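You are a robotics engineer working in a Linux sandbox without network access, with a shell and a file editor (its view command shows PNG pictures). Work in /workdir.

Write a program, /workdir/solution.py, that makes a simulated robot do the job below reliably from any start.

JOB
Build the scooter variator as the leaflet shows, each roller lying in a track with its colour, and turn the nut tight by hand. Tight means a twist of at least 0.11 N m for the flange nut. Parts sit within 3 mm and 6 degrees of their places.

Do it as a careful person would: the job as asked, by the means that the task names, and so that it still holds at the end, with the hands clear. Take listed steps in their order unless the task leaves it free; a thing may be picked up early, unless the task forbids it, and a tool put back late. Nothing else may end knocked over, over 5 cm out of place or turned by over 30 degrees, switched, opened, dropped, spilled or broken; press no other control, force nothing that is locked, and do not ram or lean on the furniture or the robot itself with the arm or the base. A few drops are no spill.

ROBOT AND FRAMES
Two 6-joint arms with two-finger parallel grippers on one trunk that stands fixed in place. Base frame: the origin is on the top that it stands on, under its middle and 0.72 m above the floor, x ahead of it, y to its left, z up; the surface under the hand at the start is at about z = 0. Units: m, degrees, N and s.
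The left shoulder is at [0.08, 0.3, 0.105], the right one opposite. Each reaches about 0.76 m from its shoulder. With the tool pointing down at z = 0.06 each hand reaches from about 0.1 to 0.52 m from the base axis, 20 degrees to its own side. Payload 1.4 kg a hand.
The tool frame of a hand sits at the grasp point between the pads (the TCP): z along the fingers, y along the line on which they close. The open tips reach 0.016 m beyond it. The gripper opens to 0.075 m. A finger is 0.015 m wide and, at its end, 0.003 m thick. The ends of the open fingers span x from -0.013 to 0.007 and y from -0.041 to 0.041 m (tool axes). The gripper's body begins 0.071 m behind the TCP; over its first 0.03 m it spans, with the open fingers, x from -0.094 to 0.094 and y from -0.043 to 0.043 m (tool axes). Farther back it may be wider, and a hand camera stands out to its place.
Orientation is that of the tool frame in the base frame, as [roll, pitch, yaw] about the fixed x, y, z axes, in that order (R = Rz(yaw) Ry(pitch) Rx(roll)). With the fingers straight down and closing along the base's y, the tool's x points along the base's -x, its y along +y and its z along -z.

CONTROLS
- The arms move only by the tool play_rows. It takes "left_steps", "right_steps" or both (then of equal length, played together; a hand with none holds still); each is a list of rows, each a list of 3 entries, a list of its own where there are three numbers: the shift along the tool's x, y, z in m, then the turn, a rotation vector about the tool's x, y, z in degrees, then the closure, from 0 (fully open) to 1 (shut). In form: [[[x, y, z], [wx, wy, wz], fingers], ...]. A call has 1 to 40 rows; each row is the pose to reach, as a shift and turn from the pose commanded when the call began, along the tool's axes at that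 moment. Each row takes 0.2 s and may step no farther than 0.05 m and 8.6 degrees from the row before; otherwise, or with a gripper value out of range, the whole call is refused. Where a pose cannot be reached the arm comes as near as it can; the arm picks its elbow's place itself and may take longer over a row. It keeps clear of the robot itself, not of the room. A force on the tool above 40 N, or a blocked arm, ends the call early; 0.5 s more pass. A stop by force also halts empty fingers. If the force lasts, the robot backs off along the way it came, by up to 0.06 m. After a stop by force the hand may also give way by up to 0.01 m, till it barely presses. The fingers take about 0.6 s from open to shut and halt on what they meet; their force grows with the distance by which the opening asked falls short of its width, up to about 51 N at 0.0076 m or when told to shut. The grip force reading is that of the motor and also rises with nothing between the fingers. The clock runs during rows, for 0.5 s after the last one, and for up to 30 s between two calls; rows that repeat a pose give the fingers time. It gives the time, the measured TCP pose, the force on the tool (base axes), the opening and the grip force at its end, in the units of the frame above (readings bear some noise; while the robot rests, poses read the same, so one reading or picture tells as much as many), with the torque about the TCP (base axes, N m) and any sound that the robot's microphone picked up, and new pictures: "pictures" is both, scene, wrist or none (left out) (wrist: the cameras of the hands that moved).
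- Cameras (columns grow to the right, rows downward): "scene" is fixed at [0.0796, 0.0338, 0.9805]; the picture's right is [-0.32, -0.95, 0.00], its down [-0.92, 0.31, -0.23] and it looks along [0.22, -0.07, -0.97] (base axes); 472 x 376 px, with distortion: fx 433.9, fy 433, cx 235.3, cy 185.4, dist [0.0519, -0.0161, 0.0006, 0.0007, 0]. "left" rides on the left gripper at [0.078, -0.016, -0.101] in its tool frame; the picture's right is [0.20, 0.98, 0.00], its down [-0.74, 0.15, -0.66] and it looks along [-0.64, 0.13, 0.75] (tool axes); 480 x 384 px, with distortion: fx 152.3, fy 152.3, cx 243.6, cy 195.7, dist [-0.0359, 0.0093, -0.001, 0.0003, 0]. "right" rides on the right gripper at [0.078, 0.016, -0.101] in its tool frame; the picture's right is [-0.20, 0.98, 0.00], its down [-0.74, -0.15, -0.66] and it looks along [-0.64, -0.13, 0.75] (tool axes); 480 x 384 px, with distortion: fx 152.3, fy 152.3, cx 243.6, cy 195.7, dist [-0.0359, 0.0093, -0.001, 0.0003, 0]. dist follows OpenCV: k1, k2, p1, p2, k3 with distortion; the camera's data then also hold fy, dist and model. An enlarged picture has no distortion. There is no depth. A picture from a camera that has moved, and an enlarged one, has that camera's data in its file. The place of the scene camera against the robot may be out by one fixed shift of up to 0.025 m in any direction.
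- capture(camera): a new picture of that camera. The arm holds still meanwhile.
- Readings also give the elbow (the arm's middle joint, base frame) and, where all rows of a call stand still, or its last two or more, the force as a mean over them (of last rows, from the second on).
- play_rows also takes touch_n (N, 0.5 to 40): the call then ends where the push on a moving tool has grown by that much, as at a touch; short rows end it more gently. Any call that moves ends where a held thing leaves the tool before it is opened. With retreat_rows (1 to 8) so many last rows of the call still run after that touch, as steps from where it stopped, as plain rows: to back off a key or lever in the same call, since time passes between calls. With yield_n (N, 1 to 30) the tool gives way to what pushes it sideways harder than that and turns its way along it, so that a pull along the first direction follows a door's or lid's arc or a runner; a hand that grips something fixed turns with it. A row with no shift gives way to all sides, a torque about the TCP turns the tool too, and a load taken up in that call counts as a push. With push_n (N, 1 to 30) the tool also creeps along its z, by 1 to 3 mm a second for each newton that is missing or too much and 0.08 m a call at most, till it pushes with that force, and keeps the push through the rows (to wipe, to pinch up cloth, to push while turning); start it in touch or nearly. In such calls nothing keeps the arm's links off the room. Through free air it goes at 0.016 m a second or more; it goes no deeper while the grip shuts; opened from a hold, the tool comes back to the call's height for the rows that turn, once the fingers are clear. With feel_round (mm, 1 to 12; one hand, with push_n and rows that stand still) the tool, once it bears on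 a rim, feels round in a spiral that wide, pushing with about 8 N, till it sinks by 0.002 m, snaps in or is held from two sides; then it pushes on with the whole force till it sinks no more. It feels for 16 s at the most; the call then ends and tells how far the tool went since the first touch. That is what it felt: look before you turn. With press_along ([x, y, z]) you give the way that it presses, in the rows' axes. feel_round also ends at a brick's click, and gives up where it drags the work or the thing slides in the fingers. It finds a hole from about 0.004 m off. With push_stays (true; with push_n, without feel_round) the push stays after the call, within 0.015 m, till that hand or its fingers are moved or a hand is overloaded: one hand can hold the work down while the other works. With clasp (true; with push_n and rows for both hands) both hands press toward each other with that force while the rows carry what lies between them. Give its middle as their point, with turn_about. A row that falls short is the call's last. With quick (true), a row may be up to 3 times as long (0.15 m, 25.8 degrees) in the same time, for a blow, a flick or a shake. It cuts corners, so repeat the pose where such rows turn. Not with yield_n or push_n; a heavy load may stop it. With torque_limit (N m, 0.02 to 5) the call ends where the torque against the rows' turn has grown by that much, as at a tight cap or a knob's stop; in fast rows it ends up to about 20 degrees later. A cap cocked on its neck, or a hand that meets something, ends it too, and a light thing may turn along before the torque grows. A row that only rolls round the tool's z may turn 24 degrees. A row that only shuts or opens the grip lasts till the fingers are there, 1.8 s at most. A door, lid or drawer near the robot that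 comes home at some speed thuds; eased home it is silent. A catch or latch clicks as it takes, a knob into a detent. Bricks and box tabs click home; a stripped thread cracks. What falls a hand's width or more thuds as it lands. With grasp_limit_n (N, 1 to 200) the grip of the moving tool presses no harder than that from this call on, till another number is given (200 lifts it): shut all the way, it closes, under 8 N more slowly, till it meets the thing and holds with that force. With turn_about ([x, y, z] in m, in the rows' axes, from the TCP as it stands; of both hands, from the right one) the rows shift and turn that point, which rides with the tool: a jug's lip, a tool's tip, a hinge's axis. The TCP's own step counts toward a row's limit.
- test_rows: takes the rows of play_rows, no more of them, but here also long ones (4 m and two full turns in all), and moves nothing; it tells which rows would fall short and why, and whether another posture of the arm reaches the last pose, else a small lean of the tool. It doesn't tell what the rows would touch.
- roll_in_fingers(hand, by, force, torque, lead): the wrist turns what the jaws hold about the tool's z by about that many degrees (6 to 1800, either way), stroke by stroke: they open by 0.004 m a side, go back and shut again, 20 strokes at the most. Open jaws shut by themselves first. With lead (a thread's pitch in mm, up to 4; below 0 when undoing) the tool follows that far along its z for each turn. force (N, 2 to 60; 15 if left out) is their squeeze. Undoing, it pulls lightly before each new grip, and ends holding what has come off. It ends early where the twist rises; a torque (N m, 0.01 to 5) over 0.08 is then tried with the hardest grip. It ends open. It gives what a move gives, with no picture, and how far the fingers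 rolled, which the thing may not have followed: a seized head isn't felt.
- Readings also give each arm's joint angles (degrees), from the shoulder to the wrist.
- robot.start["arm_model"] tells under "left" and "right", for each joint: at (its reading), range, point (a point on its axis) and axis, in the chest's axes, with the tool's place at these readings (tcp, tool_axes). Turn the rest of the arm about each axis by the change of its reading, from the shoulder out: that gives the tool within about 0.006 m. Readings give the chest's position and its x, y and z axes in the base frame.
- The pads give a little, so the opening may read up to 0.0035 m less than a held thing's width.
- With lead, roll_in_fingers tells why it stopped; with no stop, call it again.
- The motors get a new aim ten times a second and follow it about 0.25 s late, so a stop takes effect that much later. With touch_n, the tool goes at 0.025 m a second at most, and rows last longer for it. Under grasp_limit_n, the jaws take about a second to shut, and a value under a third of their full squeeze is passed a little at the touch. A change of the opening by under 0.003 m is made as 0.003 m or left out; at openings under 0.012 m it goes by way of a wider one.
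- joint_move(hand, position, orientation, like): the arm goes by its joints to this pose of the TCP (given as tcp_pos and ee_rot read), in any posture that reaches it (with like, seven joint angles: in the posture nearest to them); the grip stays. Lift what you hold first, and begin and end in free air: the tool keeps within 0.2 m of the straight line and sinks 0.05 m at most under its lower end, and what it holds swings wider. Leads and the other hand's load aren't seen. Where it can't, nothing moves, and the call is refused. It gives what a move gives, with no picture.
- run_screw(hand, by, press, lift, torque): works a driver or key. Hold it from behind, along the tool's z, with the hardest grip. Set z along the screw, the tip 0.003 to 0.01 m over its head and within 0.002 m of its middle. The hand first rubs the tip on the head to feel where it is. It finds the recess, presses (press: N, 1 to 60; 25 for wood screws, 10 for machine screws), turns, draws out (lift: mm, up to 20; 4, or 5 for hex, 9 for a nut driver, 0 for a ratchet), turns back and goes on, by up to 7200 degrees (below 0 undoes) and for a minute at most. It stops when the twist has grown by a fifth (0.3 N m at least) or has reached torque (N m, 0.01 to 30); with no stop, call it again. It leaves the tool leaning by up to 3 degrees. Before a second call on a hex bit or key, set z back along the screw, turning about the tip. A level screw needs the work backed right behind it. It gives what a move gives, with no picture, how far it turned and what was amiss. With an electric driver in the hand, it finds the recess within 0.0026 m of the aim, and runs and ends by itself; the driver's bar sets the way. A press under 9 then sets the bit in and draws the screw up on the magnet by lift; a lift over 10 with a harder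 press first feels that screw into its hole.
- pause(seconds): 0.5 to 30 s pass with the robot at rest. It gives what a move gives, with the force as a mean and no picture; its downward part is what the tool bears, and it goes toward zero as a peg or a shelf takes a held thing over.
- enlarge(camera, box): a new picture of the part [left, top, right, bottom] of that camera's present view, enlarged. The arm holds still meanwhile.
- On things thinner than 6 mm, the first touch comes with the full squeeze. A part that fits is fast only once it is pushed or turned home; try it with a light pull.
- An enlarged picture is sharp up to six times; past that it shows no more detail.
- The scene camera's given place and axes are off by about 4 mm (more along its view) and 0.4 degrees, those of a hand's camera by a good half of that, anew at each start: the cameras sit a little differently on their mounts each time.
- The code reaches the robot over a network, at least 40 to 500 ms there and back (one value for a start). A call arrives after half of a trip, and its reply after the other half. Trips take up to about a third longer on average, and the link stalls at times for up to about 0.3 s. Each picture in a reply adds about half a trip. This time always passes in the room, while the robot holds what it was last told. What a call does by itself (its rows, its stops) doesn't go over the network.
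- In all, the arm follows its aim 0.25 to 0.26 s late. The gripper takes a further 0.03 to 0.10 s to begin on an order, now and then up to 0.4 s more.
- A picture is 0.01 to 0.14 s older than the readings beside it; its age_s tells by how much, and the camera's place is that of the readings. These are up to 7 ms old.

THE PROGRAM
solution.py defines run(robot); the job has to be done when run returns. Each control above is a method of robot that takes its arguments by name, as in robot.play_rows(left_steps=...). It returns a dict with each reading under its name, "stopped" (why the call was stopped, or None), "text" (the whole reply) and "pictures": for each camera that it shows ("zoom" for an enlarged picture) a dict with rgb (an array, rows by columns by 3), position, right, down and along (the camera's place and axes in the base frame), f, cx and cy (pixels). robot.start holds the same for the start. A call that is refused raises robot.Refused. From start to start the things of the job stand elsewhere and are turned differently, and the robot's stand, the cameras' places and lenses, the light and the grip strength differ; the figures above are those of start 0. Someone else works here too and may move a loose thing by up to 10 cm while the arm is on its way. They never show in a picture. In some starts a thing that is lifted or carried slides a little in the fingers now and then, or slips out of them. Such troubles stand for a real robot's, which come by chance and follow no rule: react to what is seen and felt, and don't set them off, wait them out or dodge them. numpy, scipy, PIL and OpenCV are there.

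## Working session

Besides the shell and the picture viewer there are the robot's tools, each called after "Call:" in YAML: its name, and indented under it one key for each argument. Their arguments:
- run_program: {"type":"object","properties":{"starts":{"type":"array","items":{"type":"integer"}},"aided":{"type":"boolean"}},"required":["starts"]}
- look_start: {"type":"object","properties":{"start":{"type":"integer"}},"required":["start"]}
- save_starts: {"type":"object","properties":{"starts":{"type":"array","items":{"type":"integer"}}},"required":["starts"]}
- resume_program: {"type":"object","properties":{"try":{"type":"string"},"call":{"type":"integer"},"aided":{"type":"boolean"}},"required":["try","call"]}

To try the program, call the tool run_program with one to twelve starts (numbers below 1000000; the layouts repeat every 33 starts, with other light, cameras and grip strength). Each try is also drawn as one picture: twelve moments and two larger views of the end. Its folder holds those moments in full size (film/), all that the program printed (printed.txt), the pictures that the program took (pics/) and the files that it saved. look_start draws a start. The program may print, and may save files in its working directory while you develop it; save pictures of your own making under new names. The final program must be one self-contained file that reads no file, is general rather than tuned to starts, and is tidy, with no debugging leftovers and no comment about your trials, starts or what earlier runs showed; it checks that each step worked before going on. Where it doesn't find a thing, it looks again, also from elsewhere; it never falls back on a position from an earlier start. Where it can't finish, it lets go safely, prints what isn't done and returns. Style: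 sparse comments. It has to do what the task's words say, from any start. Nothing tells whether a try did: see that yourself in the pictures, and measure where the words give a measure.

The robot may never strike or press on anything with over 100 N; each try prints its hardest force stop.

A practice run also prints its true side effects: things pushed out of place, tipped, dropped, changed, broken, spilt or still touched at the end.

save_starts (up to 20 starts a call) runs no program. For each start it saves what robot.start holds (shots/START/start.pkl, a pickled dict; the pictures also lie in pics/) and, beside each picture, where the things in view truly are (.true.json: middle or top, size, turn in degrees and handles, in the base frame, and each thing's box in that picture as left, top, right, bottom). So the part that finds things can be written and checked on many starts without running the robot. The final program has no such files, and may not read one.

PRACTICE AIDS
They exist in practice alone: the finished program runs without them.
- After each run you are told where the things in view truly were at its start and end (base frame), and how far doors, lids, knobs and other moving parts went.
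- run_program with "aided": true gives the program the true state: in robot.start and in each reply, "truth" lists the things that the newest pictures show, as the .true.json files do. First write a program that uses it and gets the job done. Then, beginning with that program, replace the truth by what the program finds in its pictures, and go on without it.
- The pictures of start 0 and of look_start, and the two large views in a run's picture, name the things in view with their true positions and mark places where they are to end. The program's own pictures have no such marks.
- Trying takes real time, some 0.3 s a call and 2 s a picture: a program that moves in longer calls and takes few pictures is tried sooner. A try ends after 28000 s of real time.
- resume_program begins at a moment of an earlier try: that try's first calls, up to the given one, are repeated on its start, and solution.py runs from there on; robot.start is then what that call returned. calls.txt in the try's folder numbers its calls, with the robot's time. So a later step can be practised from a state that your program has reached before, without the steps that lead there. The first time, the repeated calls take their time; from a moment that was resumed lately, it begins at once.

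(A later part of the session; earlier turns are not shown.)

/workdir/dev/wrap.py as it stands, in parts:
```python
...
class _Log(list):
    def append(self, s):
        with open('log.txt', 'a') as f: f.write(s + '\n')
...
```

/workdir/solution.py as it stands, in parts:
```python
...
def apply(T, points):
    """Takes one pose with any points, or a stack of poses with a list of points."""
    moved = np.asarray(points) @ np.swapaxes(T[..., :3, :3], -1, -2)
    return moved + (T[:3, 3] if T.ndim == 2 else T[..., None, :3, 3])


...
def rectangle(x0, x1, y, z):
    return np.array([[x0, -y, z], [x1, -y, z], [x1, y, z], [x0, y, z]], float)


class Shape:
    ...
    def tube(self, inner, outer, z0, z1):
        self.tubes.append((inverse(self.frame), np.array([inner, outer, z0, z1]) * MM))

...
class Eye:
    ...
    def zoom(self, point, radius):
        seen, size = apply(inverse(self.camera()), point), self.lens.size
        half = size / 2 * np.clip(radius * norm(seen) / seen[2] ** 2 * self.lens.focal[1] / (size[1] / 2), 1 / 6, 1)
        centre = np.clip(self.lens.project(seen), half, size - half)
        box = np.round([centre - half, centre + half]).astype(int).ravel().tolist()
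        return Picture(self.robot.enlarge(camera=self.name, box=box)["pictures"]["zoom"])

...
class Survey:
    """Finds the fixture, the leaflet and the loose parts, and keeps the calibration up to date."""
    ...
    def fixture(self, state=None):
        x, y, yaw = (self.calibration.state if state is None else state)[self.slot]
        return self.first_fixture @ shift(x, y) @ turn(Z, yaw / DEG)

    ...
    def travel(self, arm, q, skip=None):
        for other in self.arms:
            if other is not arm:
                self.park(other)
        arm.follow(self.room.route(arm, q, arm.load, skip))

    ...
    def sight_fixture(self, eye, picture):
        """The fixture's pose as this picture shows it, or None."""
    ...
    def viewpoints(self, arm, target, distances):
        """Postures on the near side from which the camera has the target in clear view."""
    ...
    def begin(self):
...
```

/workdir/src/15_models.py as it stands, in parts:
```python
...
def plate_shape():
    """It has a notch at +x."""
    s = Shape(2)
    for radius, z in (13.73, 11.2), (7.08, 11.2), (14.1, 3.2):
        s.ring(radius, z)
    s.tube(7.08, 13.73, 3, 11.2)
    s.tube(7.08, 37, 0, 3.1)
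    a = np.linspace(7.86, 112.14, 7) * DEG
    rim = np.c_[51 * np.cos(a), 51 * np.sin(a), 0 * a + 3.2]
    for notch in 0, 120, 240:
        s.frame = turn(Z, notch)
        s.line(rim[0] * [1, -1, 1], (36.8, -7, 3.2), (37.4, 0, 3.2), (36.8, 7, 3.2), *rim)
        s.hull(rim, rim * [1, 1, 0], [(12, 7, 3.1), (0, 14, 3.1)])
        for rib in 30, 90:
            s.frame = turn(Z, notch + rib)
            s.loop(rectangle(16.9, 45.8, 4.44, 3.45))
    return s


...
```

```bash
cd /workdir; for d in $(ls -d runs/* | tail -3); do echo $d; ls $d/pics | grep -c png; grep RES $d/log.txt; grep -E "fixture share|other" $d/log.txt | cut -c1-100; done
```

```text
runs/012_start0
39
RES fixture [307.62   1.83] 0.412116642431406 leaflet (array([533.,   0.]), np.float64(0.0)) missing [] time 74.83938908576965 17.628188414
RES red roller [274.43 240.88  18.63] 8
RES red roller [290.26 131.78  19.1 ] 9
RES red roller [282.21 186.17  18.85] 8
RES green roller [403.04 233.24  18.49] 22
RES green roller [384.84 284.92  18.96] 19
RES green roller [420.99 180.83  19.67] 19
RES ramp plate [ 390.56 -214.48   -6.51] 88
RES nut [ 181.73 -154.27   -4.87] 8
RES slide piece [ 296.59 -248.09   -3.84] -9
RES slide piece [ 160.56 -195.69   -2.44] 175
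RES slide piece [ 378.23 -329.61   -0.11] 41
RES sleeve [484.08 -84.46  -1.6 ] 0
RES spacer [ 121.08 -101.26    2.59] 0
RES left [ 0.25  0.09  0.13 -1.73 -0.98  0.58  0.24 -0.14  1.45] [ 1.97 -0.84  0.1   0.26 -0.57  0.04] [-0.32 -0.01  1.46 -0.24 -0.22  0.06]
RES right [-0.31 -0.05  0.87 -4.16 -1.69 -0.39  0.75 -0.36  2.15] [-1.82  0.79  1.63  0.33 -1.14 -0.18] [-2.22 -0.94  0.94 -0.21 -0.34 -0.14]
fit 0 other share 0.91 n 166 moved [-1.5   1.16  3.34 -0.07  0.45 -0.25]
fit 1 other share 0.97 n 192 moved [ 1.29 -0.27 -2.92 -0.04 -0.38  0.1 ]
fit 2 other share 0.97 n 164 moved [-0.03  3.18 -1.85 -0.41 -0.08 -0.15]
fit 3 other share 0.94 n 196 moved [-0.11 -0.04  0.17 -0.02 -0.04 -0.06]
fit 4 fixture share 0.85 n 1495 moved [-1.16  0.3   5.55  0.32 -0.01 -0.12]
fit 5 fixture share 0.74 n 1297 moved [ 1.11 -0.3   5.41 -0.33  0.01 -0.11]
fit 6 fixture share 0.66 n 1176 moved [ 0.87  1.09  5.19  0.1  -0.35 -0.14]
fit 7 fixture share 0.67 n 1179 moved [ 0.42 -1.17  4.93 -0.28  0.15 -0.14]
fit 8 fixture share 0.55 n 971 moved [ 0.31  1.09  5.57  0.07 -0.33 -0.12]
fit 9 fixture share 0.56 n 967 moved [-0.31 -1.14  5.78 -0.09  0.33 -0.12]
fit 10 fixture share 0.81 n 1143 moved [-19.16   5.35  -6.79  -0.18   2.12   0.39]
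fit 11 fixture share 0.66 n 853 moved [-0.3  -2.33  2.37  0.11  0.15  0.03]
fit 12 fixture share 0.78 n 1054 moved [-0.2   4.8   0.18  0.46  0.32  0.16]
fit 13 fixture share 0.79 n 1175 moved [-1.81 -0.45 -0.15 -0.08  0.26 -0.07]
fit 14 fixture share 0.79 n 1091 moved [ 1.61  1.48  0.41  0.02 -0.04  0.14]
fit 15 fixture share 0.77 n 1118 moved [-1.6  -0.04  0.2  -0.17  0.29  0.07]
fit 16 fixture share 0.75 n 959 moved [ 1.92 -1.    1.44 -0.21 -0.22 -0.09]
fit 17 fixture share 0.81 n 1145 moved [ -5.75 -28.87 -19.05  -3.78   1.83  -0.16]
fit 18 fixture share 0.66 n 748 moved [-6.02  4.39  7.26  0.76  0.01  0.41]
fit 19 fixture share 0.67 n 811 moved [ 6.17  0.33  2.85  0.11 -0.2  -0.38]
fit 20 fixture share 0.68 n 866 moved [-0.09  0.65 -0.3  -0.19  0.03  0.2 ]
fit 21 fixture share 0.73 n 975 moved [-1.95 -0.08  0.54  0.13  0.39 -0.16]
fit 22 fixture share 0.69 n 852 moved [ 2.14 -0.29  1.55 -0.03 -0.37  0.05]
fit 23 fixture share 0.70 n 872 moved [ 2.37 -0.57  1.9  -0.04 -0.4  -0.04]
runs/012_start19
57
RES fixture [299.57 101.03] 0.08653272662353492 leaflet (array([486., 198.]), np.float64(-14.999999999999998)) missing [] time 107.55590653419495 23.580837174
RES red roller [218.24 240.63  17.14] 167
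RES green roller [346.66 301.85  16.5 ] 6
RES green roller [347.62 361.31  14.73] 3
RES green roller [341.54 411.92  16.73] 8
RES ramp plate [ 392.59 -178.6    -3.54] 110
RES spacer [ 336.56 -324.12   -2.61] 0
RES nut [255.78 -17.51  -0.23] 30
RES sleeve [269.05 -76.29  -0.98] 0
RES slide piece [579.58 -96.08  -1.92] -46
RES slide piece [ 527.62 -101.73   -1.79] 35
RES slide piece [412.4    2.17  -1.81] 168
RES red roller [  14.55 -563.48   21.36] 67
RES red roller [241.88 346.2   18.75] 168
RES left [ 0.13  0.01 -0.1  -0.55 -0.44  1.02  0.3   0.58  0.64] [ 3.11 -0.95 -0.05 -0.02 -0.93  0.1 ] [1.44 1.79 3.64 0.11 0.19 0.08]
RES right [-0.54 -0.23 -0.17 -1.4  -0.73 -4.74  0.45  0.01  3.4 ] [-3.19  2.14  0.05 -0.17 -0.3   0.11] [-1.83 -2.09 -4.6   0.08 -0.04 -0.31]
fit 0 other share 0.89 n 155 moved [ 2.42 -2.45 -1.21  0.2  -0.3   0.06]
fit 1 other share 0.97 n 195 moved [ 1.06 -0.25 -1.66  0.02 -0.16  0.07]
fit 2 other share 0.95 n 168 moved [-6.34  0.79  3.46 -0.24 -0.2   0.22]
fit 3 other share 0.98 n 207 moved [-1.3  -0.36  0.99  0.03 -0.2  -0.06]
fit 4 fixture share 0.81 n 1075 moved [ 9.64  8.57 -5.28 -0.41  0.02 -0.23]
fit 5 fixture share 0.81 n 1079 moved [ 8.87  9.42 -5.26 -0.41  0.01  4.76]
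fit 6 fixture share 0.81 n 1075 moved [10.5   7.87 -5.3  -0.41  0.04 -5.22]
fit 7 fixture share 0.56 n 755 moved [-11.58  10.62  -6.58  -0.02  -0.42  -0.13]
fit 8 fixture share 0.66 n 880 moved [-10.71  -9.58  -5.8    0.41   0.08  -0.3 ]
fit 9 fixture share 0.47 n 641 moved [-10.46  12.92  -6.94  -0.34  -0.03  -1.74]
fit 10 fixture share 0.72 n 1072 moved [-10.63 -15.95  -2.02  -0.36   1.32   1.03]
fit 11 fixture share 0.74 n 1000 moved [-1.73  0.26 -3.09  0.63  0.08 -0.03]
fit 12 fixture share 0.75 n 939 moved [-0.29 -2.48  0.83 -0.71  0.27 -0.18]
fit 13 fixture share 0.70 n 904 moved [ 0.99 -0.87  0.57 -0.17 -0.06 -0.09]
fit 14 fixture share 0.68 n 933 moved [ 2.36  3.51 -0.88  0.42 -0.19  0.29]
fit 15 fixture share 0.68 n 956 moved [ 0.47  0.83  0.05 -0.09 -0.15  0.03]
fit 16 fixture share 0.76 n 1082 moved [-1.36 -2.07  0.21 -0.27  0.08 -0.1 ]
fit 17 fixture share 0.77 n 1052 moved [ 14.62 -18.38  -8.24  -0.43   1.59  -3.98]
fit 18 fixture share 0.77 n 976 moved [-15.58   4.12   3.08  -0.14   0.5    0.2 ]
fit 19 fixture share 0.69 n 857 moved [ 2.85 -3.22 -0.45 -0.42 -0.12 -0.21]
fit 20 fixture share 0.62 n 731 moved [-1.59 -1.2   0.77 -0.    0.55 -0.1 ]
fit 21 fixture share 0.72 n 910 moved [ 0.56 -0.91 -0.67 -0.44 -0.3  -0.01]
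fit 22 fixture share 0.68 n 864 moved [-0.42  1.19 -0.37  0.23  0.19 -0.11]
fit 23 fixture share 0.75 n 913 moved [ 1.58 -0.16 -0.89  0.04 -0.22 -0.02]
runs/012_start2
53
RES fixture [ 298.33 -301.07] 0.17437575755177695 leaflet (array([ 501.5 , -368.25]), np.float64(4.5)) missing [] time 93.77103567123413 22.605660242
RES red roller [280.14 -22.47  17.85] -6
RES red roller [274.6  -77.17  18.3 ] -6
RES red roller [ 269.21 -131.95   18.56] 173
RES green roller [ 358.05 -121.87   18.86] -7
RES green roller [364.23 -67.17  19.32] 173
RES green roller [370.91 -12.51  18.15] -7
RES ramp plate [ 311.08 -639.98   -7.59] 79
RES slide piece [ 403.65 -177.86   -2.24] -100
RES slide piece [  80.43 -642.1    -2.42] -10
RES slide piece [ 386.74 -287.32   -1.6 ] -83
RES spacer [ 372.9  -449.05   -0.38] 0
RES sleeve [ 125.11 -160.19   -2.38] 0
RES nut [ 186.18 -426.51   -2.47] 51
RES left [ 0.03 -0.67 -0.25  0.93 -0.6  -2.25  0.43 -0.09  0.43] [ 0.23  1.15 -1.89  0.07  0.92 -0.02] [ 2.02 -0.47  2.1   0.25  0.02  0.13]
RES right [ 0.1   0.01  1.11 -1.91  0.77  0.56  0.9  -0.27  1.93] [-1.23 -0.6   2.07  0.16 -1.53  0.02] [ 0.85  0.83 -0.44 -0.09 -0.09  0.31]
fit 0 other share 0.98 n 164 moved [ 0.5  -2.23 -2.67  0.06 -0.27 -0.11]
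fit 1 other share 0.98 n 202 moved [ 0.49 -0.08 -0.63 -0.   -0.07  0.08]
fit 2 other share 0.90 n 164 moved [-0.88 -0.89  2.8   0.18  0.05 -0.36]
fit 3 other share 0.93 n 191 moved [ 0.17  0.03 -0.81 -0.06 -0.09  0.06]
fit 4 fixture share 0.87 n 1542 moved [ 0.09 -0.64 -0.03  0.13  0.38  0.13]
fit 5 fixture share 0.75 n 1327 moved [ 0.05  0.6   0.47 -0.14 -0.41  0.13]
fit 6 fixture share 0.84 n 1473 moved [ 2.45  0.05 -2.19  0.11  0.16 -4.8 ]
fit 7 fixture share 0.67 n 1178 moved [-1.23  1.19 -4.91 -0.31  0.05  0.12]
fit 8 fixture share 0.84 n 1469 moved [ 3.02 -0.94 -4.59  0.05 -0.01  4.97]
fit 9 fixture share 0.66 n 1171 moved [-1.57 -0.76 -5.06  0.15 -0.18  0.11]
fit 10 fixture share 0.80 n 1074 moved [  1.24 -21.32   5.98  -0.26  -1.1   -2.25]
fit 11 fixture share 0.77 n 932 moved [ 5.16  2.91  7.36 -0.06 -0.05  0.05]
fit 12 fixture share 0.77 n 932 moved [ 2.07 -0.41  1.74 -0.14 -0.09  0.16]
fit 13 fixture share 0.78 n 956 moved [ 0.19  0.12  0.37  0.01 -0.03 -0.01]
fit 14 fixture share 0.79 n 982 moved [-0.21 -0.27  0.46 -0.03 -0.06 -0.03]
fit 15 fixture share 0.78 n 959 moved [-0.06  0.09  0.19  0.03 -0.05 -0.02]
fit 16 fixture share 0.78 n 963 moved [-0.03 -0.13  0.45 -0.04 -0.01 -0.02]
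fit 17 fixture share 0.85 n 1348 moved [-4.2   5.84 -4.42  0.42  1.75  0.84]
fit 18 fixture share 0.73 n 971 moved [ 1.65 -0.09 -0.29  1.19  0.69 -0.07]
fit 19 fixture share 0.73 n 930 moved [ 1.23 -2.83 -0.3  -0.58  0.35 -0.1 ]
fit 20 fixture share 0.75 n 1029 moved [ 0.56  3.17 -0.4   0.32 -0.04  0.2 ]
fit 21 fixture share 0.73 n 993 moved [-0.22  0.86  0.11  0.22  0.01 -0.12]
fit 22 fixture share 0.64 n 808 moved [ 1.04 -0.72 -0.25 -0.17 -0.14  0.15]
fit 23 fixture share 0.74 n 1054 moved [-0.32  0.33 -1.27  0.04  0.18 -0.07]
```

```bash
cd /workdir; export OMP_NUM_THREADS=1; python3 - <<'E'
s=open('src/15_models.py').read()
s=s.replace("(13.73, 11.2), (7.08, 11.2), (14.1, 3.2)","(13.63, 11.15), (7.03, 11.15), (14, 3.15)").replace("s.tube(7.08, 13.73, 3, 11.2)","s.tube(7.03, 13.63, 3, 11.15)").replace("s.tube(7.08, 37, 0, 3.1)","s.tube(7.03, 36.5, 0, 3.1)")
s=s.replace("np.c_[51 * np.cos(a), 51 * np.sin(a), 0 * a + 3.2]","np.c_[50.65 * np.cos(a), 50.65 * np.sin(a), 0 * a + 3.15]").replace("(36.8, -7, 3.2), (37.4, 0, 3.2), (36.8, 7, 3.2)","(36.55, -6.92, 3.15), (37.15, 0, 3.15), (36.55, 6.92, 3.15)").replace("rectangle(16.9, 45.8, 4.44, 3.45)","rectangle(16.8, 45.45, 4.4, 3.4)")
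open('src/15_models.py','w').write(s)
E
cat > exp/e8.py <<'E'
def run(robot):
    S=Survey(robot); data=[]; lf=S.learn_fixture
    def learn(eye,fit):
        if eye.name!='scene': data.append((eye.name,eye.q,eye.aim,fit.pose,fit.information))
        lf(eye,fit)
    S.learn_fixture=learn; S.take_stock=lambda:None; S.begin(); rng=np.random.default_rng(0); middle=apply(S.fixture(),.03*Z)
    for a in S.arms:
        q=S.viewpoints(a,middle,[.17,.2,.25,.32])
        for i in rng.permutation(len(q))[:22]:
            S.travel(a,q[i]); S.sight_fixture(a,a.zoom(middle,.1))
    pickle.dump((data,[(a.base,a.mount) for a in S.arms],S.fixture(),S.calibration.state),open('log.pkl','wb'))
E
cat src/*.py dev/wrap.py exp/e8.py > solution.py; f=$(grep -n "red roller share" runs/012_start19/log.txt | head -20); echo "$f" | cut -c1-60
```

```text
25:fit 24 red roller share 0.18 n 39 moved [  6.24 -14.67  -
26:fit 25 red roller share 0.19 n 40 moved [ 6.82 -6.3  -5.3
27:fit 26 red roller share 0.38 n 74 moved [-1.81  0.33  1.7
28:fit 27 red roller share 0.27 n 50 moved [-8.68  0.79 -1.2
29:fit 28 red roller share 0.15 n 29 moved [41.04 -1.38  0.5
30:fit 29 red roller share 0.36 n 83 moved [-0.38  0.35  0.2
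31:fit 30 red roller share 0.80 n 160 moved [-2.57 -5.   -2.
32:fit 31 red roller share 0.80 n 160 moved [  4.     3.79  
113:fit 112 red roller share 0.26 n 50 moved [-2.99  0.15  2
114:fit 113 red roller share 0.48 n 93 moved [ 2.77 -0.18 -0
115:fit 114 red roller share 0.45 n 87 moved [0.45 0.31 0.16
116:fit 115 red roller share 0.51 n 98 moved [4.67 0.43 2.97
117:fit 116 red roller share 0.45 n 87 moved [4.45 0.08 3.77
118:fit 117 red roller share 0.52 n 100 moved [-4.57 -0.84 -
119:fit 118 red roller share 0.55 n 106 moved [-8.37  0.07 -
120:fit 119 red roller share 0.52 n 100 moved [-3.29 -0.9   
121:fit 120 red roller share 0.56 n 108 moved [-2.57  0.4   
122:fit 121 red roller share 0.56 n 107 moved [-1.15 -0.37  
123:fit 122 red roller share 0.81 n 170 moved [-0.32 -0.03 -
124:fit 123 red roller share 0.43 n 90 moved [ 0.08 -0.18  0
```

Call:
run_program:
  starts: [0,13,19]

```text
start 0: the program ran to its end; ended at 131 s after 85 calls; force stops 0; side effects: none; picture: runs/013_start0/film.png
truly, at the start (base frame, m): long steel sleeve middle [0.471, -0.087, 0.019], turned -13.0 degrees; red roller middle [0.264, 0.239, 0.019], turned -172.0 degrees; red roller middle [0.271, 0.184, 0.019], turned -172.0 degrees; red roller middle [0.279, 0.13, 0.019], turned -172.0 degrees; green roller middle [0.375, 0.282, 0.019], turned -161.0 degrees; green roller middle [0.392, 0.23, 0.019], turned -161.0 degrees; green roller middle [0.41, 0.178, 0.019], turned -161.0 degrees; notched ramp plate middle [0.375, -0.215, 0.006], turned -62.0 degrees; white slide piece middle [0.147, -0.196, 0.009], turned 174.0 degrees; white slide piece middle [0.282, -0.248, 0.009], turned -9.0 degrees; white slide piece middle [0.364, -0.331, 0.009],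 turned 41.0 degrees; short black spacer middle [0.108, -0.102, 0.004], turned -96.0 degrees; flange nut middle [0.168, -0.154, 0.006], turned -143.0 degrees; grooved roller strip middle [0.392, 0.23, 0.006], turned -71.0 degrees; grooved roller strip middle [0.271, 0.184, 0.006], turned -82.0 degrees; belt spray can middle [0.675, 0.5, 0.095], turned -65.0 degrees
truly, at the end (base frame, m): long steel sleeve middle [0.471, -0.087, 0.019], turned -13.0 degrees; red roller middle [0.264, 0.239, 0.019], turned -172.0 degrees; red roller middle [0.271, 0.184, 0.019], turned -172.0 degrees; red roller middle [0.279, 0.13, 0.019], turned -172.0 degrees; green roller middle [0.375, 0.282, 0.019], turned -161.0 degrees; green roller middle [0.392, 0.23, 0.019], turned -161.0 degrees; green roller middle [0.41, 0.178, 0.019], turned -161.0 degrees; notched ramp plate middle [0.375, -0.215, 0.006], turned -62.0 degrees; white slide piece middle [0.147, -0.196, 0.009], turned 174.0 degrees; white slide piece middle [0.282, -0.248, 0.009], turned -9.0 degrees; white slide piece middle [0.364, -0.331, 0.009], turned 41.0 degrees; short black spacer middle [0.108, -0.102, 0.004], turned -96.0 degrees; flange nut middle [0.168, -0.154, 0.006], turned -143.0 degrees; grooved roller strip middle [0.271, 0.184, 0.006], turned -82.0 degrees; grooved roller strip middle [0.392, 0.23, 0.006], turned -71.0 degrees

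start 13: the program ran to its end; ended at 136 s after 75 calls; force stops 0; side effects: none; picture: runs/013_start13/film.png
truly, at the start (base frame, m): long steel sleeve middle [0.265, -0.044, 0.019], turned 20.0 degrees; red roller middle [0.213, 0.392, 0.019], turned -170.0 degrees; red roller middle [0.222, 0.337, 0.019], turned -170.0 degrees; red roller middle [0.231, 0.283, 0.019], turned -170.0 degrees; green roller middle [0.301, 0.346, 0.019], turned -172.0 degrees; green roller middle [0.309, 0.292, 0.019], turned -172.0 degrees; green roller middle [0.317, 0.237, 0.019], turned -172.0 degrees; notched ramp plate middle [0.398, -0.096, 0.006], turned 10.0 degrees; white slide piece middle [0.064, 0.041, 0.009], turned 175.0 degrees; white slide piece middle [0.405, 0.146, 0.009], turned 108.0 degrees; white slide piece middle [0.392, 0.08, 0.009], turned 175.0 degrees; short black spacer middle [0.379, -0.255, 0.004], turned 67.0 degrees; flange nut middle [0.161, -0.048, 0.006], turned 77.0 degrees; grooved roller strip middle [0.309, 0.292, 0.006], turned -82.0 degrees; grooved roller strip middle [0.222, 0.337, 0.006], turned -80.0 degrees; leaflet middle [0.573, 0.066, 0.133], turned -91.0 degrees
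truly, at the end (base frame, m): long steel sleeve middle [0.265, -0.044, 0.019], turned 20.0 degrees; red roller middle [0.213, 0.392, 0.019], turned -170.0 degrees; red roller middle [0.222, 0.337, 0.019], turned -170.0 degrees; red roller middle [0.231, 0.283, 0.019], turned -170.0 degrees; green roller middle [0.301, 0.346, 0.019], turned -172.0 degrees; green roller middle [0.309, 0.292, 0.019], turned -172.0 degrees; green roller middle [0.317, 0.237, 0.019], turned -172.0 degrees; notched ramp plate middle [0.398, -0.096, 0.006], turned 10.0 degrees; white slide piece middle [0.064, 0.041, 0.009], turned 175.0 degrees; white slide piece middle [0.405, 0.146, 0.009], turned 108.0 degrees; white slide piece middle [0.392, 0.08, 0.009], turned 175.0 degrees; short black spacer middle [0.379, -0.255, 0.004], turned 67.0 degrees; flange nut middle [0.161, -0.048, 0.006], turned 77.0 degrees; grooved roller strip middle [0.222, 0.337, 0.006], turned -80.0 degrees; grooved roller strip middle [0.309, 0.292, 0.006], turned -82.0 degrees; leaflet middle [0.573, 0.066, 0.133], turned -91.0 degrees

start 19: the program ran to its end; ended at 159 s after 88 calls; force stops 0; side effects: none; picture: runs/013_start19/film.png
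truly, at the start (base frame, m): long steel sleeve middle [0.266, -0.075, 0.019], turned -136.0 degrees; red roller middle [0.225, 0.292, 0.019], turned 167.0 degrees; red roller middle [0.213, 0.238, 0.019], turned 167.0 degrees; green roller middle [0.336, 0.408, 0.019], turned -178.0 degrees; green roller middle [0.339, 0.353, 0.019], turned -178.0 degrees; green roller middle [0.341, 0.298, 0.019], turned -178.0 degrees; notched ramp plate middle [0.383, -0.181, 0.006], turned -160.0 degrees; white slide piece middle [0.408, 0.002, 0.009], turned 168.0 degrees; white slide piece middle [0.522, -0.102, 0.009], turned 36.0 degrees; white slide piece middle [0.574, -0.096, 0.009], turned -46.0 degrees; short black spacer middle [0.329, -0.324, 0.004], turned -175.0 degrees; flange nut middle [0.253, -0.016, 0.006], turned -121.0 degrees; grooved roller strip middle [0.338, 0.353, 0.006], turned -88.0 degrees; grooved roller strip middle [0.225, 0.292, 0.006], turned -103.0 degrees; leaflet middle [0.581, 0.174, 0.133], turned -104.0 degrees; belt spray can middle [0.675, 0.6, 0.095], turned -65.0 degrees
truly, at the end (base frame, m): long steel sleeve middle [0.266, -0.075, 0.019], turned -136.0 degrees; red roller middle [0.238, 0.345, 0.019], turned 167.0 degrees; red roller middle [0.225, 0.292, 0.019], turned 167.0 degrees; red roller middle [0.213, 0.238, 0.019], turned 167.0 degrees; green roller middle [0.336, 0.408, 0.019], turned -178.0 degrees; green roller middle [0.339, 0.353, 0.019], turned -178.0 degrees; green roller middle [0.341, 0.298, 0.019], turned -178.0 degrees; notched ramp plate middle [0.383, -0.181, 0.006], turned -160.0 degrees; white slide piece middle [0.408, 0.002, 0.009], turned 168.0 degrees; white slide piece middle [0.522, -0.102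, 0.009], turned 36.0 degrees; white slide piece middle [0.574, -0.096, 0.009], turned -46.0 degrees; short black spacer middle [0.329, -0.324, 0.004], turned -175.0 degrees; flange nut middle [0.253, -0.016, 0.006], turned -121.0 degrees; grooved roller strip middle [0.225, 0.292, 0.006], turned -103.0 degrees; grooved roller strip middle [0.338, 0.353, 0.006], turned -88.0 degrees; leaflet middle [0.581, 0.174, 0.133], turned -104.0 degrees
```

```bash
cd /workdir && ls -la . src dev exp runs && wc -l src/*.py && cat src/00_head.py src/10_shape.py src/12_solid.py
```

```text
.:
total 96
drwxr-xr-x 10 agent agent  4096 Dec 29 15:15 .
drwxr-xr-x 22 root  root   4096 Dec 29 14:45 ..
drwxr-xr-x  2 agent agent  4096 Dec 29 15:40 dev
drwxr-xr-x  2 agent agent  4096 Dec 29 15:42 exp
drwxr-xr-x  2 agent agent  4096 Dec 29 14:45 pics
drwxr-xr-x 17 agent agent  4096 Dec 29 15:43 runs
drwxr-xr-x 35 agent agent  4096 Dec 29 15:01 shots
-rw-r--r--  1 agent agent 56401 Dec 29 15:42 solution.py
drwxr-xr-x  2 agent agent  4096 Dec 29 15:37 src
drwxr-xr-x  3 agent agent  4096 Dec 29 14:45 start0
drwxr-xr-x  2 agent agent  4096 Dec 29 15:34 view

dev:
total 23888
drwxr-xr-x  2 agent agent     4096 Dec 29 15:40 .
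drwxr-xr-x 10 agent agent     4096 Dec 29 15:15 ..
-rw-r--r--  1 agent agent 24365803 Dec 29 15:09 ba1.pkl
-rw-r--r--  1 agent agent     1672 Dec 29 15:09 ba1.py
-rw-r--r--  1 agent agent     3865 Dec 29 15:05 base.py
-rw-r--r--  1 agent agent     3325 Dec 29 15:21 calf.py
-rw-r--r--  1 agent agent     4607 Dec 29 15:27 calp.py
-rw-r--r--  1 agent agent     3483 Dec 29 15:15 calv.py
-rw-r--r--  1 agent agent     1852 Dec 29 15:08 chk1.py
-rw-r--r--  1 agent agent      516 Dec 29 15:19 kerr.py
-rw-r--r--  1 agent agent     1556 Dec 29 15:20 kerr2.py
-rw-r--r--  1 agent agent     3252 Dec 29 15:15 lib.py
-rw-r--r--  1 agent agent      759 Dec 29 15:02 mont.py
-rw-r--r--  1 agent agent      404 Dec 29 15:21 pf.json
-rw-r--r--  1 agent agent    12583 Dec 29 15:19 poses0.pkl
-rw-r--r--  1 agent agent     1155 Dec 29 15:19 pv.json
-rw-r--r--  1 agent agent      320 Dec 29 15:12 showlog.py
-rw-r--r--  1 agent agent     1026 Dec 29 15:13 side.py
-rw-r--r--  1 agent agent     1314 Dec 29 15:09 tri.py
-rw-r--r--  1 agent agent     1591 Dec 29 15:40 wrap.py

exp:
total 40
drwxr-xr-x  2 agent agent 4096 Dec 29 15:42 .
drwxr-xr-x 10 agent agent 4096 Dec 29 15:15 ..
-rw-r--r--  1 agent agent 1094 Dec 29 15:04 e1.py
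-rw-r--r--  1 agent agent 1070 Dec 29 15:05 e2.py
-rw-r--r--  1 agent agent 2214 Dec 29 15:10 e3.py
-rw-r--r--  1 agent agent 1017 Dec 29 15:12 e4.py
-rw-r--r--  1 agent agent  901 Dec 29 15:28 e5.py
-rw-r--r--  1 agent agent 1013 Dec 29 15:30 e6.py
-rw-r--r--  1 agent agent  561 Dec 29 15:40 e7.py
-rw-r--r--  1 agent agent  625 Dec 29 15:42 e8.py

runs:
total 68
drwxr-xr-x 17 agent agent 4096 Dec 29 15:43 .
drwxr-xr-x 10 agent agent 4096 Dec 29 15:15 ..
drwxr-xr-x  4 agent agent 4096 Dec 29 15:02 003_start0
drwxr-xr-x  4 agent agent 4096 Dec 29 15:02 004_start4
drwxr-xr-x  4 agent agent 4096 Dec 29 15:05 005_start0
drwxr-xr-x  4 agent agent 4096 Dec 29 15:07 006_start0
drwxr-xr-x  4 agent agent 4096 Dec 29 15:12 007_start0
drwxr-xr-x  4 agent agent 4096 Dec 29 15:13 008_start0
drwxr-xr-x  4 agent agent 4096 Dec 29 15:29 009_start0
drwxr-xr-x  4 agent agent 4096 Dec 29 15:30 010_start0
drwxr-xr-x  4 agent agent 4096 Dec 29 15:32 011_start0
drwxr-xr-x  5 agent agent 4096 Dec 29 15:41 012_start0
drwxr-xr-x  5 agent agent 4096 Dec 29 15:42 012_start19
drwxr-xr-x  5 agent agent 4096 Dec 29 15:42 012_start2
drwxr-xr-x  5 agent agent 4096 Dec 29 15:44 013_start0
drwxr-xr-x  5 agent agent 4096 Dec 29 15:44 013_start13
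drwxr-xr-x  5 agent agent 4096 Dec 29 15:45 013_start19

src:
total 80
drwxr-xr-x  2 agent agent  4096 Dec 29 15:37 .
drwxr-xr-x 10 agent agent  4096 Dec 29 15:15 ..
-rw-r--r--  1 agent agent  2406 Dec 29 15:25 00_head.py
-rw-r--r--  1 agent agent  3625 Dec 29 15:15 10_shape.py
-rw-r--r--  1 agent agent   860 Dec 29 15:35 12_solid.py
-rw-r--r--  1 agent agent  6213 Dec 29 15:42 15_models.py
-rw-r--r--  1 agent agent  7452 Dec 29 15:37 20_vision.py
-rw-r--r--  1 agent agent  2253 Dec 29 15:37 25_kinds.py
-rw-r--r--  1 agent agent  4268 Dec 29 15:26 30_kinematics.py
-rw-r--r--  1 agent agent  3018 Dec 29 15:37 33_eye.py
-rw-r--r--  1 agent agent  3823 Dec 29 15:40 35_arm.py
-rw-r--r--  1 agent agent  7599 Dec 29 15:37 40_room.py
-rw-r--r--  1 agent agent 12668 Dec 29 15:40 50_survey.py
  100 src/00_head.py
   77 src/10_shape.py
   20 src/12_solid.py
  158 src/15_models.py
  135 src/20_vision.py
   52 src/25_kinds.py
   96 src/30_kinematics.py
   66 src/33_eye.py
   81 src/35_arm.py
  141 src/40_room.py
  251 src/50_survey.py
 1177 total
"""Builds a scooter variator: sleeve, rollers, ramp plate, slide pieces, spacer and nut."""
import cv2
import numpy as np
from scipy.spatial import ConvexHull
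from scipy.spatial.transform import Rotation

MM = 1e-3
DEG = np.pi / 180
X, Y, Z = np.eye(3)


class Trouble(Exception):
    """A step did not work; the message says why."""


# ---------------------------------------------------------------- rigid motion

def pose(rot=np.eye(3), at=(0, 0, 0)):
    T = np.zeros(np.broadcast_shapes(np.shape(rot)[:-2], np.shape(at)[:-1]) + (4, 4))
    T[..., :3, :3], T[..., :3, 3], T[..., 3, 3] = rot, at, 1
    return T


def shift(x=0.0, y=0.0, z=0.0):
    return pose(at=(x, y, z))


def rotation(vector):
    return cv2.Rodrigues(np.array(vector, float))[0]


def turn(axis, degrees):
    K, a = skew(axis), np.asarray(degrees, float)[..., None, None] * DEG
    return pose(np.eye(3) + np.sin(a) * K + (1 - np.cos(a)) * K @ K)


def rotvec(rot):
    return Rotation.from_matrix(rot[:3, :3]).as_rotvec()


def inverse(T):
    return np.linalg.inv(T)


def apply(T, points):
    """Takes one pose with any points, or a stack of poses with a list of points."""
    moved = np.asarray(points) @ np.swapaxes(T[..., :3, :3], -1, -2)
    return moved + (T[:3, 3] if T.ndim == 2 else T[..., None, :3, 3])


def motion(step):
    return pose(rotation(step[3:]), step[:3])


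def between(A, B):
    """The step, in A's axes, that leads from A to B."""
    D = inverse(A) @ B
    return np.r_[D[:3, 3], rotvec(D)]


def skew(v):
    return np.array([[0, -v[2], v[1]], [v[2], 0, -v[0]], [-v[1], v[0], 0]])


def adjoint(T):
    """Carries a small step from the frame T to the frame that T is given in."""
    R = T[:3, :3]
    return np.block([[R, skew(T[:3, 3]) @ R], [np.zeros((3, 3)), R]])


def norm(v):
    return np.linalg.norm(v, axis=-1)


def unit(v):
    return v / np.maximum(norm(v), 1e-12)[..., None]


def angle(a, b):
    return np.arccos(np.clip(unit(a) @ unit(b), -1, 1)) / DEG


def heading(v):
    return np.arctan2(v[..., 1], v[..., 0]) / DEG


def wrap(degrees, period=360):
    return (degrees + period / 2) % period - period / 2


def spread(mm, degrees):
    """A covariance of a pose from its standard deviations."""
    return np.diag(np.r_[np.ones(3) * mm * MM, np.ones(3) * degrees * DEG] ** 2)


def rigid(columns):
    U, _, V = np.linalg.svd(np.array(columns, float).T)
    return U @ V


# ---------------------------------------------------------------- shapes

def polygon(radius, sides, z, start=0.0):
    a = (start + np.arange(sides) * 360 / sides) * DEG
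    return np.c_[radius * np.cos(a), radius * np.sin(a), np.full(sides, z)]


def rectangle(x0, x1, y, z):
    return np.array([[x0, -y, z], [x1, -y, z], [x1, y, z], [x0, y, z]], float)


class Shape:
    """The edges that a thing shows and the solids that hide them. Sizes are given in mm."""

    def __init__(self, step):
        self.step, self.frame = step, pose()
        self.points, self.tangents = np.zeros((0, 3)), np.zeros((0, 3))
        self.barrels, self.hulls, self.tubes = [], [], []

    def _add(self, points, tangents):
        self.points = np.vstack([self.points, apply(self.frame, points * MM)])
        self.tangents = np.vstack([self.tangents, unit(tangents) @ self.frame[:3, :3].T])

    def _samples(self, length):
        n = max(1, int(length / self.step))
        return (np.arange(n) + 0.5) / n

    def line(self, *corners):
        for a, b in zip(np.array(corners[:-1], float), np.array(corners[1:], float)):
            t = 0.06 + 0.88 * self._samples(norm(b - a))
            self._add(a + t[:, None] * (b - a), np.tile(b - a, (len(t), 1)))

    def loop(self, corners):
        self.line(*corners, corners[0])

    def ring(self, radius, z, start=0, end=360):
        a = (start + (end - start) * self._samples(radius * (end - start) * DEG)) * DEG
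        self._add(np.c_[radius * np.cos(a), radius * np.sin(a), 0 * a + z], np.c_[-np.sin(a), np.cos(a), 0 * a])

    def barrel(self, radius, z0, z1):
        self.barrels.append((self.frame, radius * MM, (z0 + (z1 - z0) * self._samples(z1 - z0)) * MM))

    def hull(self, *corners):
        planes = ConvexHull(apply(self.frame, np.vstack(corners) * MM)).equations
        self.hulls.append(np.unique(planes.round(7), axis=0))

    def tube(self, inner, outer, z0, z1):
        self.tubes.append((inverse(self.frame), np.array([inner, outer, z0, z1]) * MM))

    def edges(self, eye):
        points, tangents = [self.points], [self.tangents]
        for frame, radius, heights in self.barrels:
            e = apply(inverse(frame), eye)
            half = np.arccos(min(1, radius / max(norm(e[:2]), 1e-6)))
            for a in np.arctan2(e[1], e[0]) + np.array([-half, half]):
                points.append(apply(frame, heights[:, None] * Z + [radius * np.cos(a), radius * np.sin(a), 0]))
                tangents.append(np.tile(frame[:3, 2], (len(heights), 1)))
        return np.vstack(points), np.vstack(tangents)

    def hides(self, eye, points, grow):
        """Which of the points the solids, grown by so much, hide from the eye."""
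        hidden = np.zeros(len(points), bool)
        for planes in self.hulls:
            near = planes[:, :3] @ eye + planes[:, 3] - grow
            rise = (points - eye) @ planes[:, :3].T
            t = -near / np.where(np.abs(rise) < 1e-12, 1e-12, rise)
            hidden |= np.where(rise < 0, t, 0).max(1).clip(0) < np.where(rise < 0, 1, t).min(1).clip(None, 1)
        for back, (inner, outer, z0, z1) in self.tubes:
            e = apply(back, eye)
            d = apply(back, points) - e
            t = np.sort((np.array([z0 - grow, z1 + grow]) - e[2]) / (d[:, 2:] + 1e-12), 1).clip(0, 1)
            closest = (-(d[:, :2] @ e[:2]) / (norm(d[:, :2]) ** 2 + 1e-12)).clip(t[:, 0], t[:, 1])
            r = [norm(e[:2] + s[:, None] * d[:, :2]) for s in (t[:, 0], t[:, 1], closest)]
            hidden |= (t[:, 1] > t[:, 0]) & (r[2] < outer + grow) & (np.maximum(r[0], r[1]) > inner - grow)
        return hidden


class Solid:
    """An obstacle: a prism whose plan is a rectangle with a round margin, or only its wall. Sizes in mm."""

    def __init__(self, T, z0, z1, radius=0.0, half=(0, 0), wall=None):
        self.pose, self.back, self.sizes = T, inverse(T), (z0, z1, radius, half, wall)

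    def moved(self, T):
        return Solid(T @ self.pose, *self.sizes)

    def distance(self, points):
        z0, z1, radius, half, wall = self.sizes
        p = apply(self.back, points) / MM
        x, y = np.abs(p[..., 0]) - half[0], np.abs(p[..., 1]) - half[1]
        side = np.hypot(x.clip(0), y.clip(0)) + np.maximum(x, y).clip(None, 0) - radius
        if wall:
            side = np.maximum(side, -side - wall)
        end = np.maximum(z0 - p[..., 2], p[..., 2] - z1)
        return (np.hypot(side.clip(0), end.clip(0)) + np.maximum(side, end).clip(None, 0)) * MM
```

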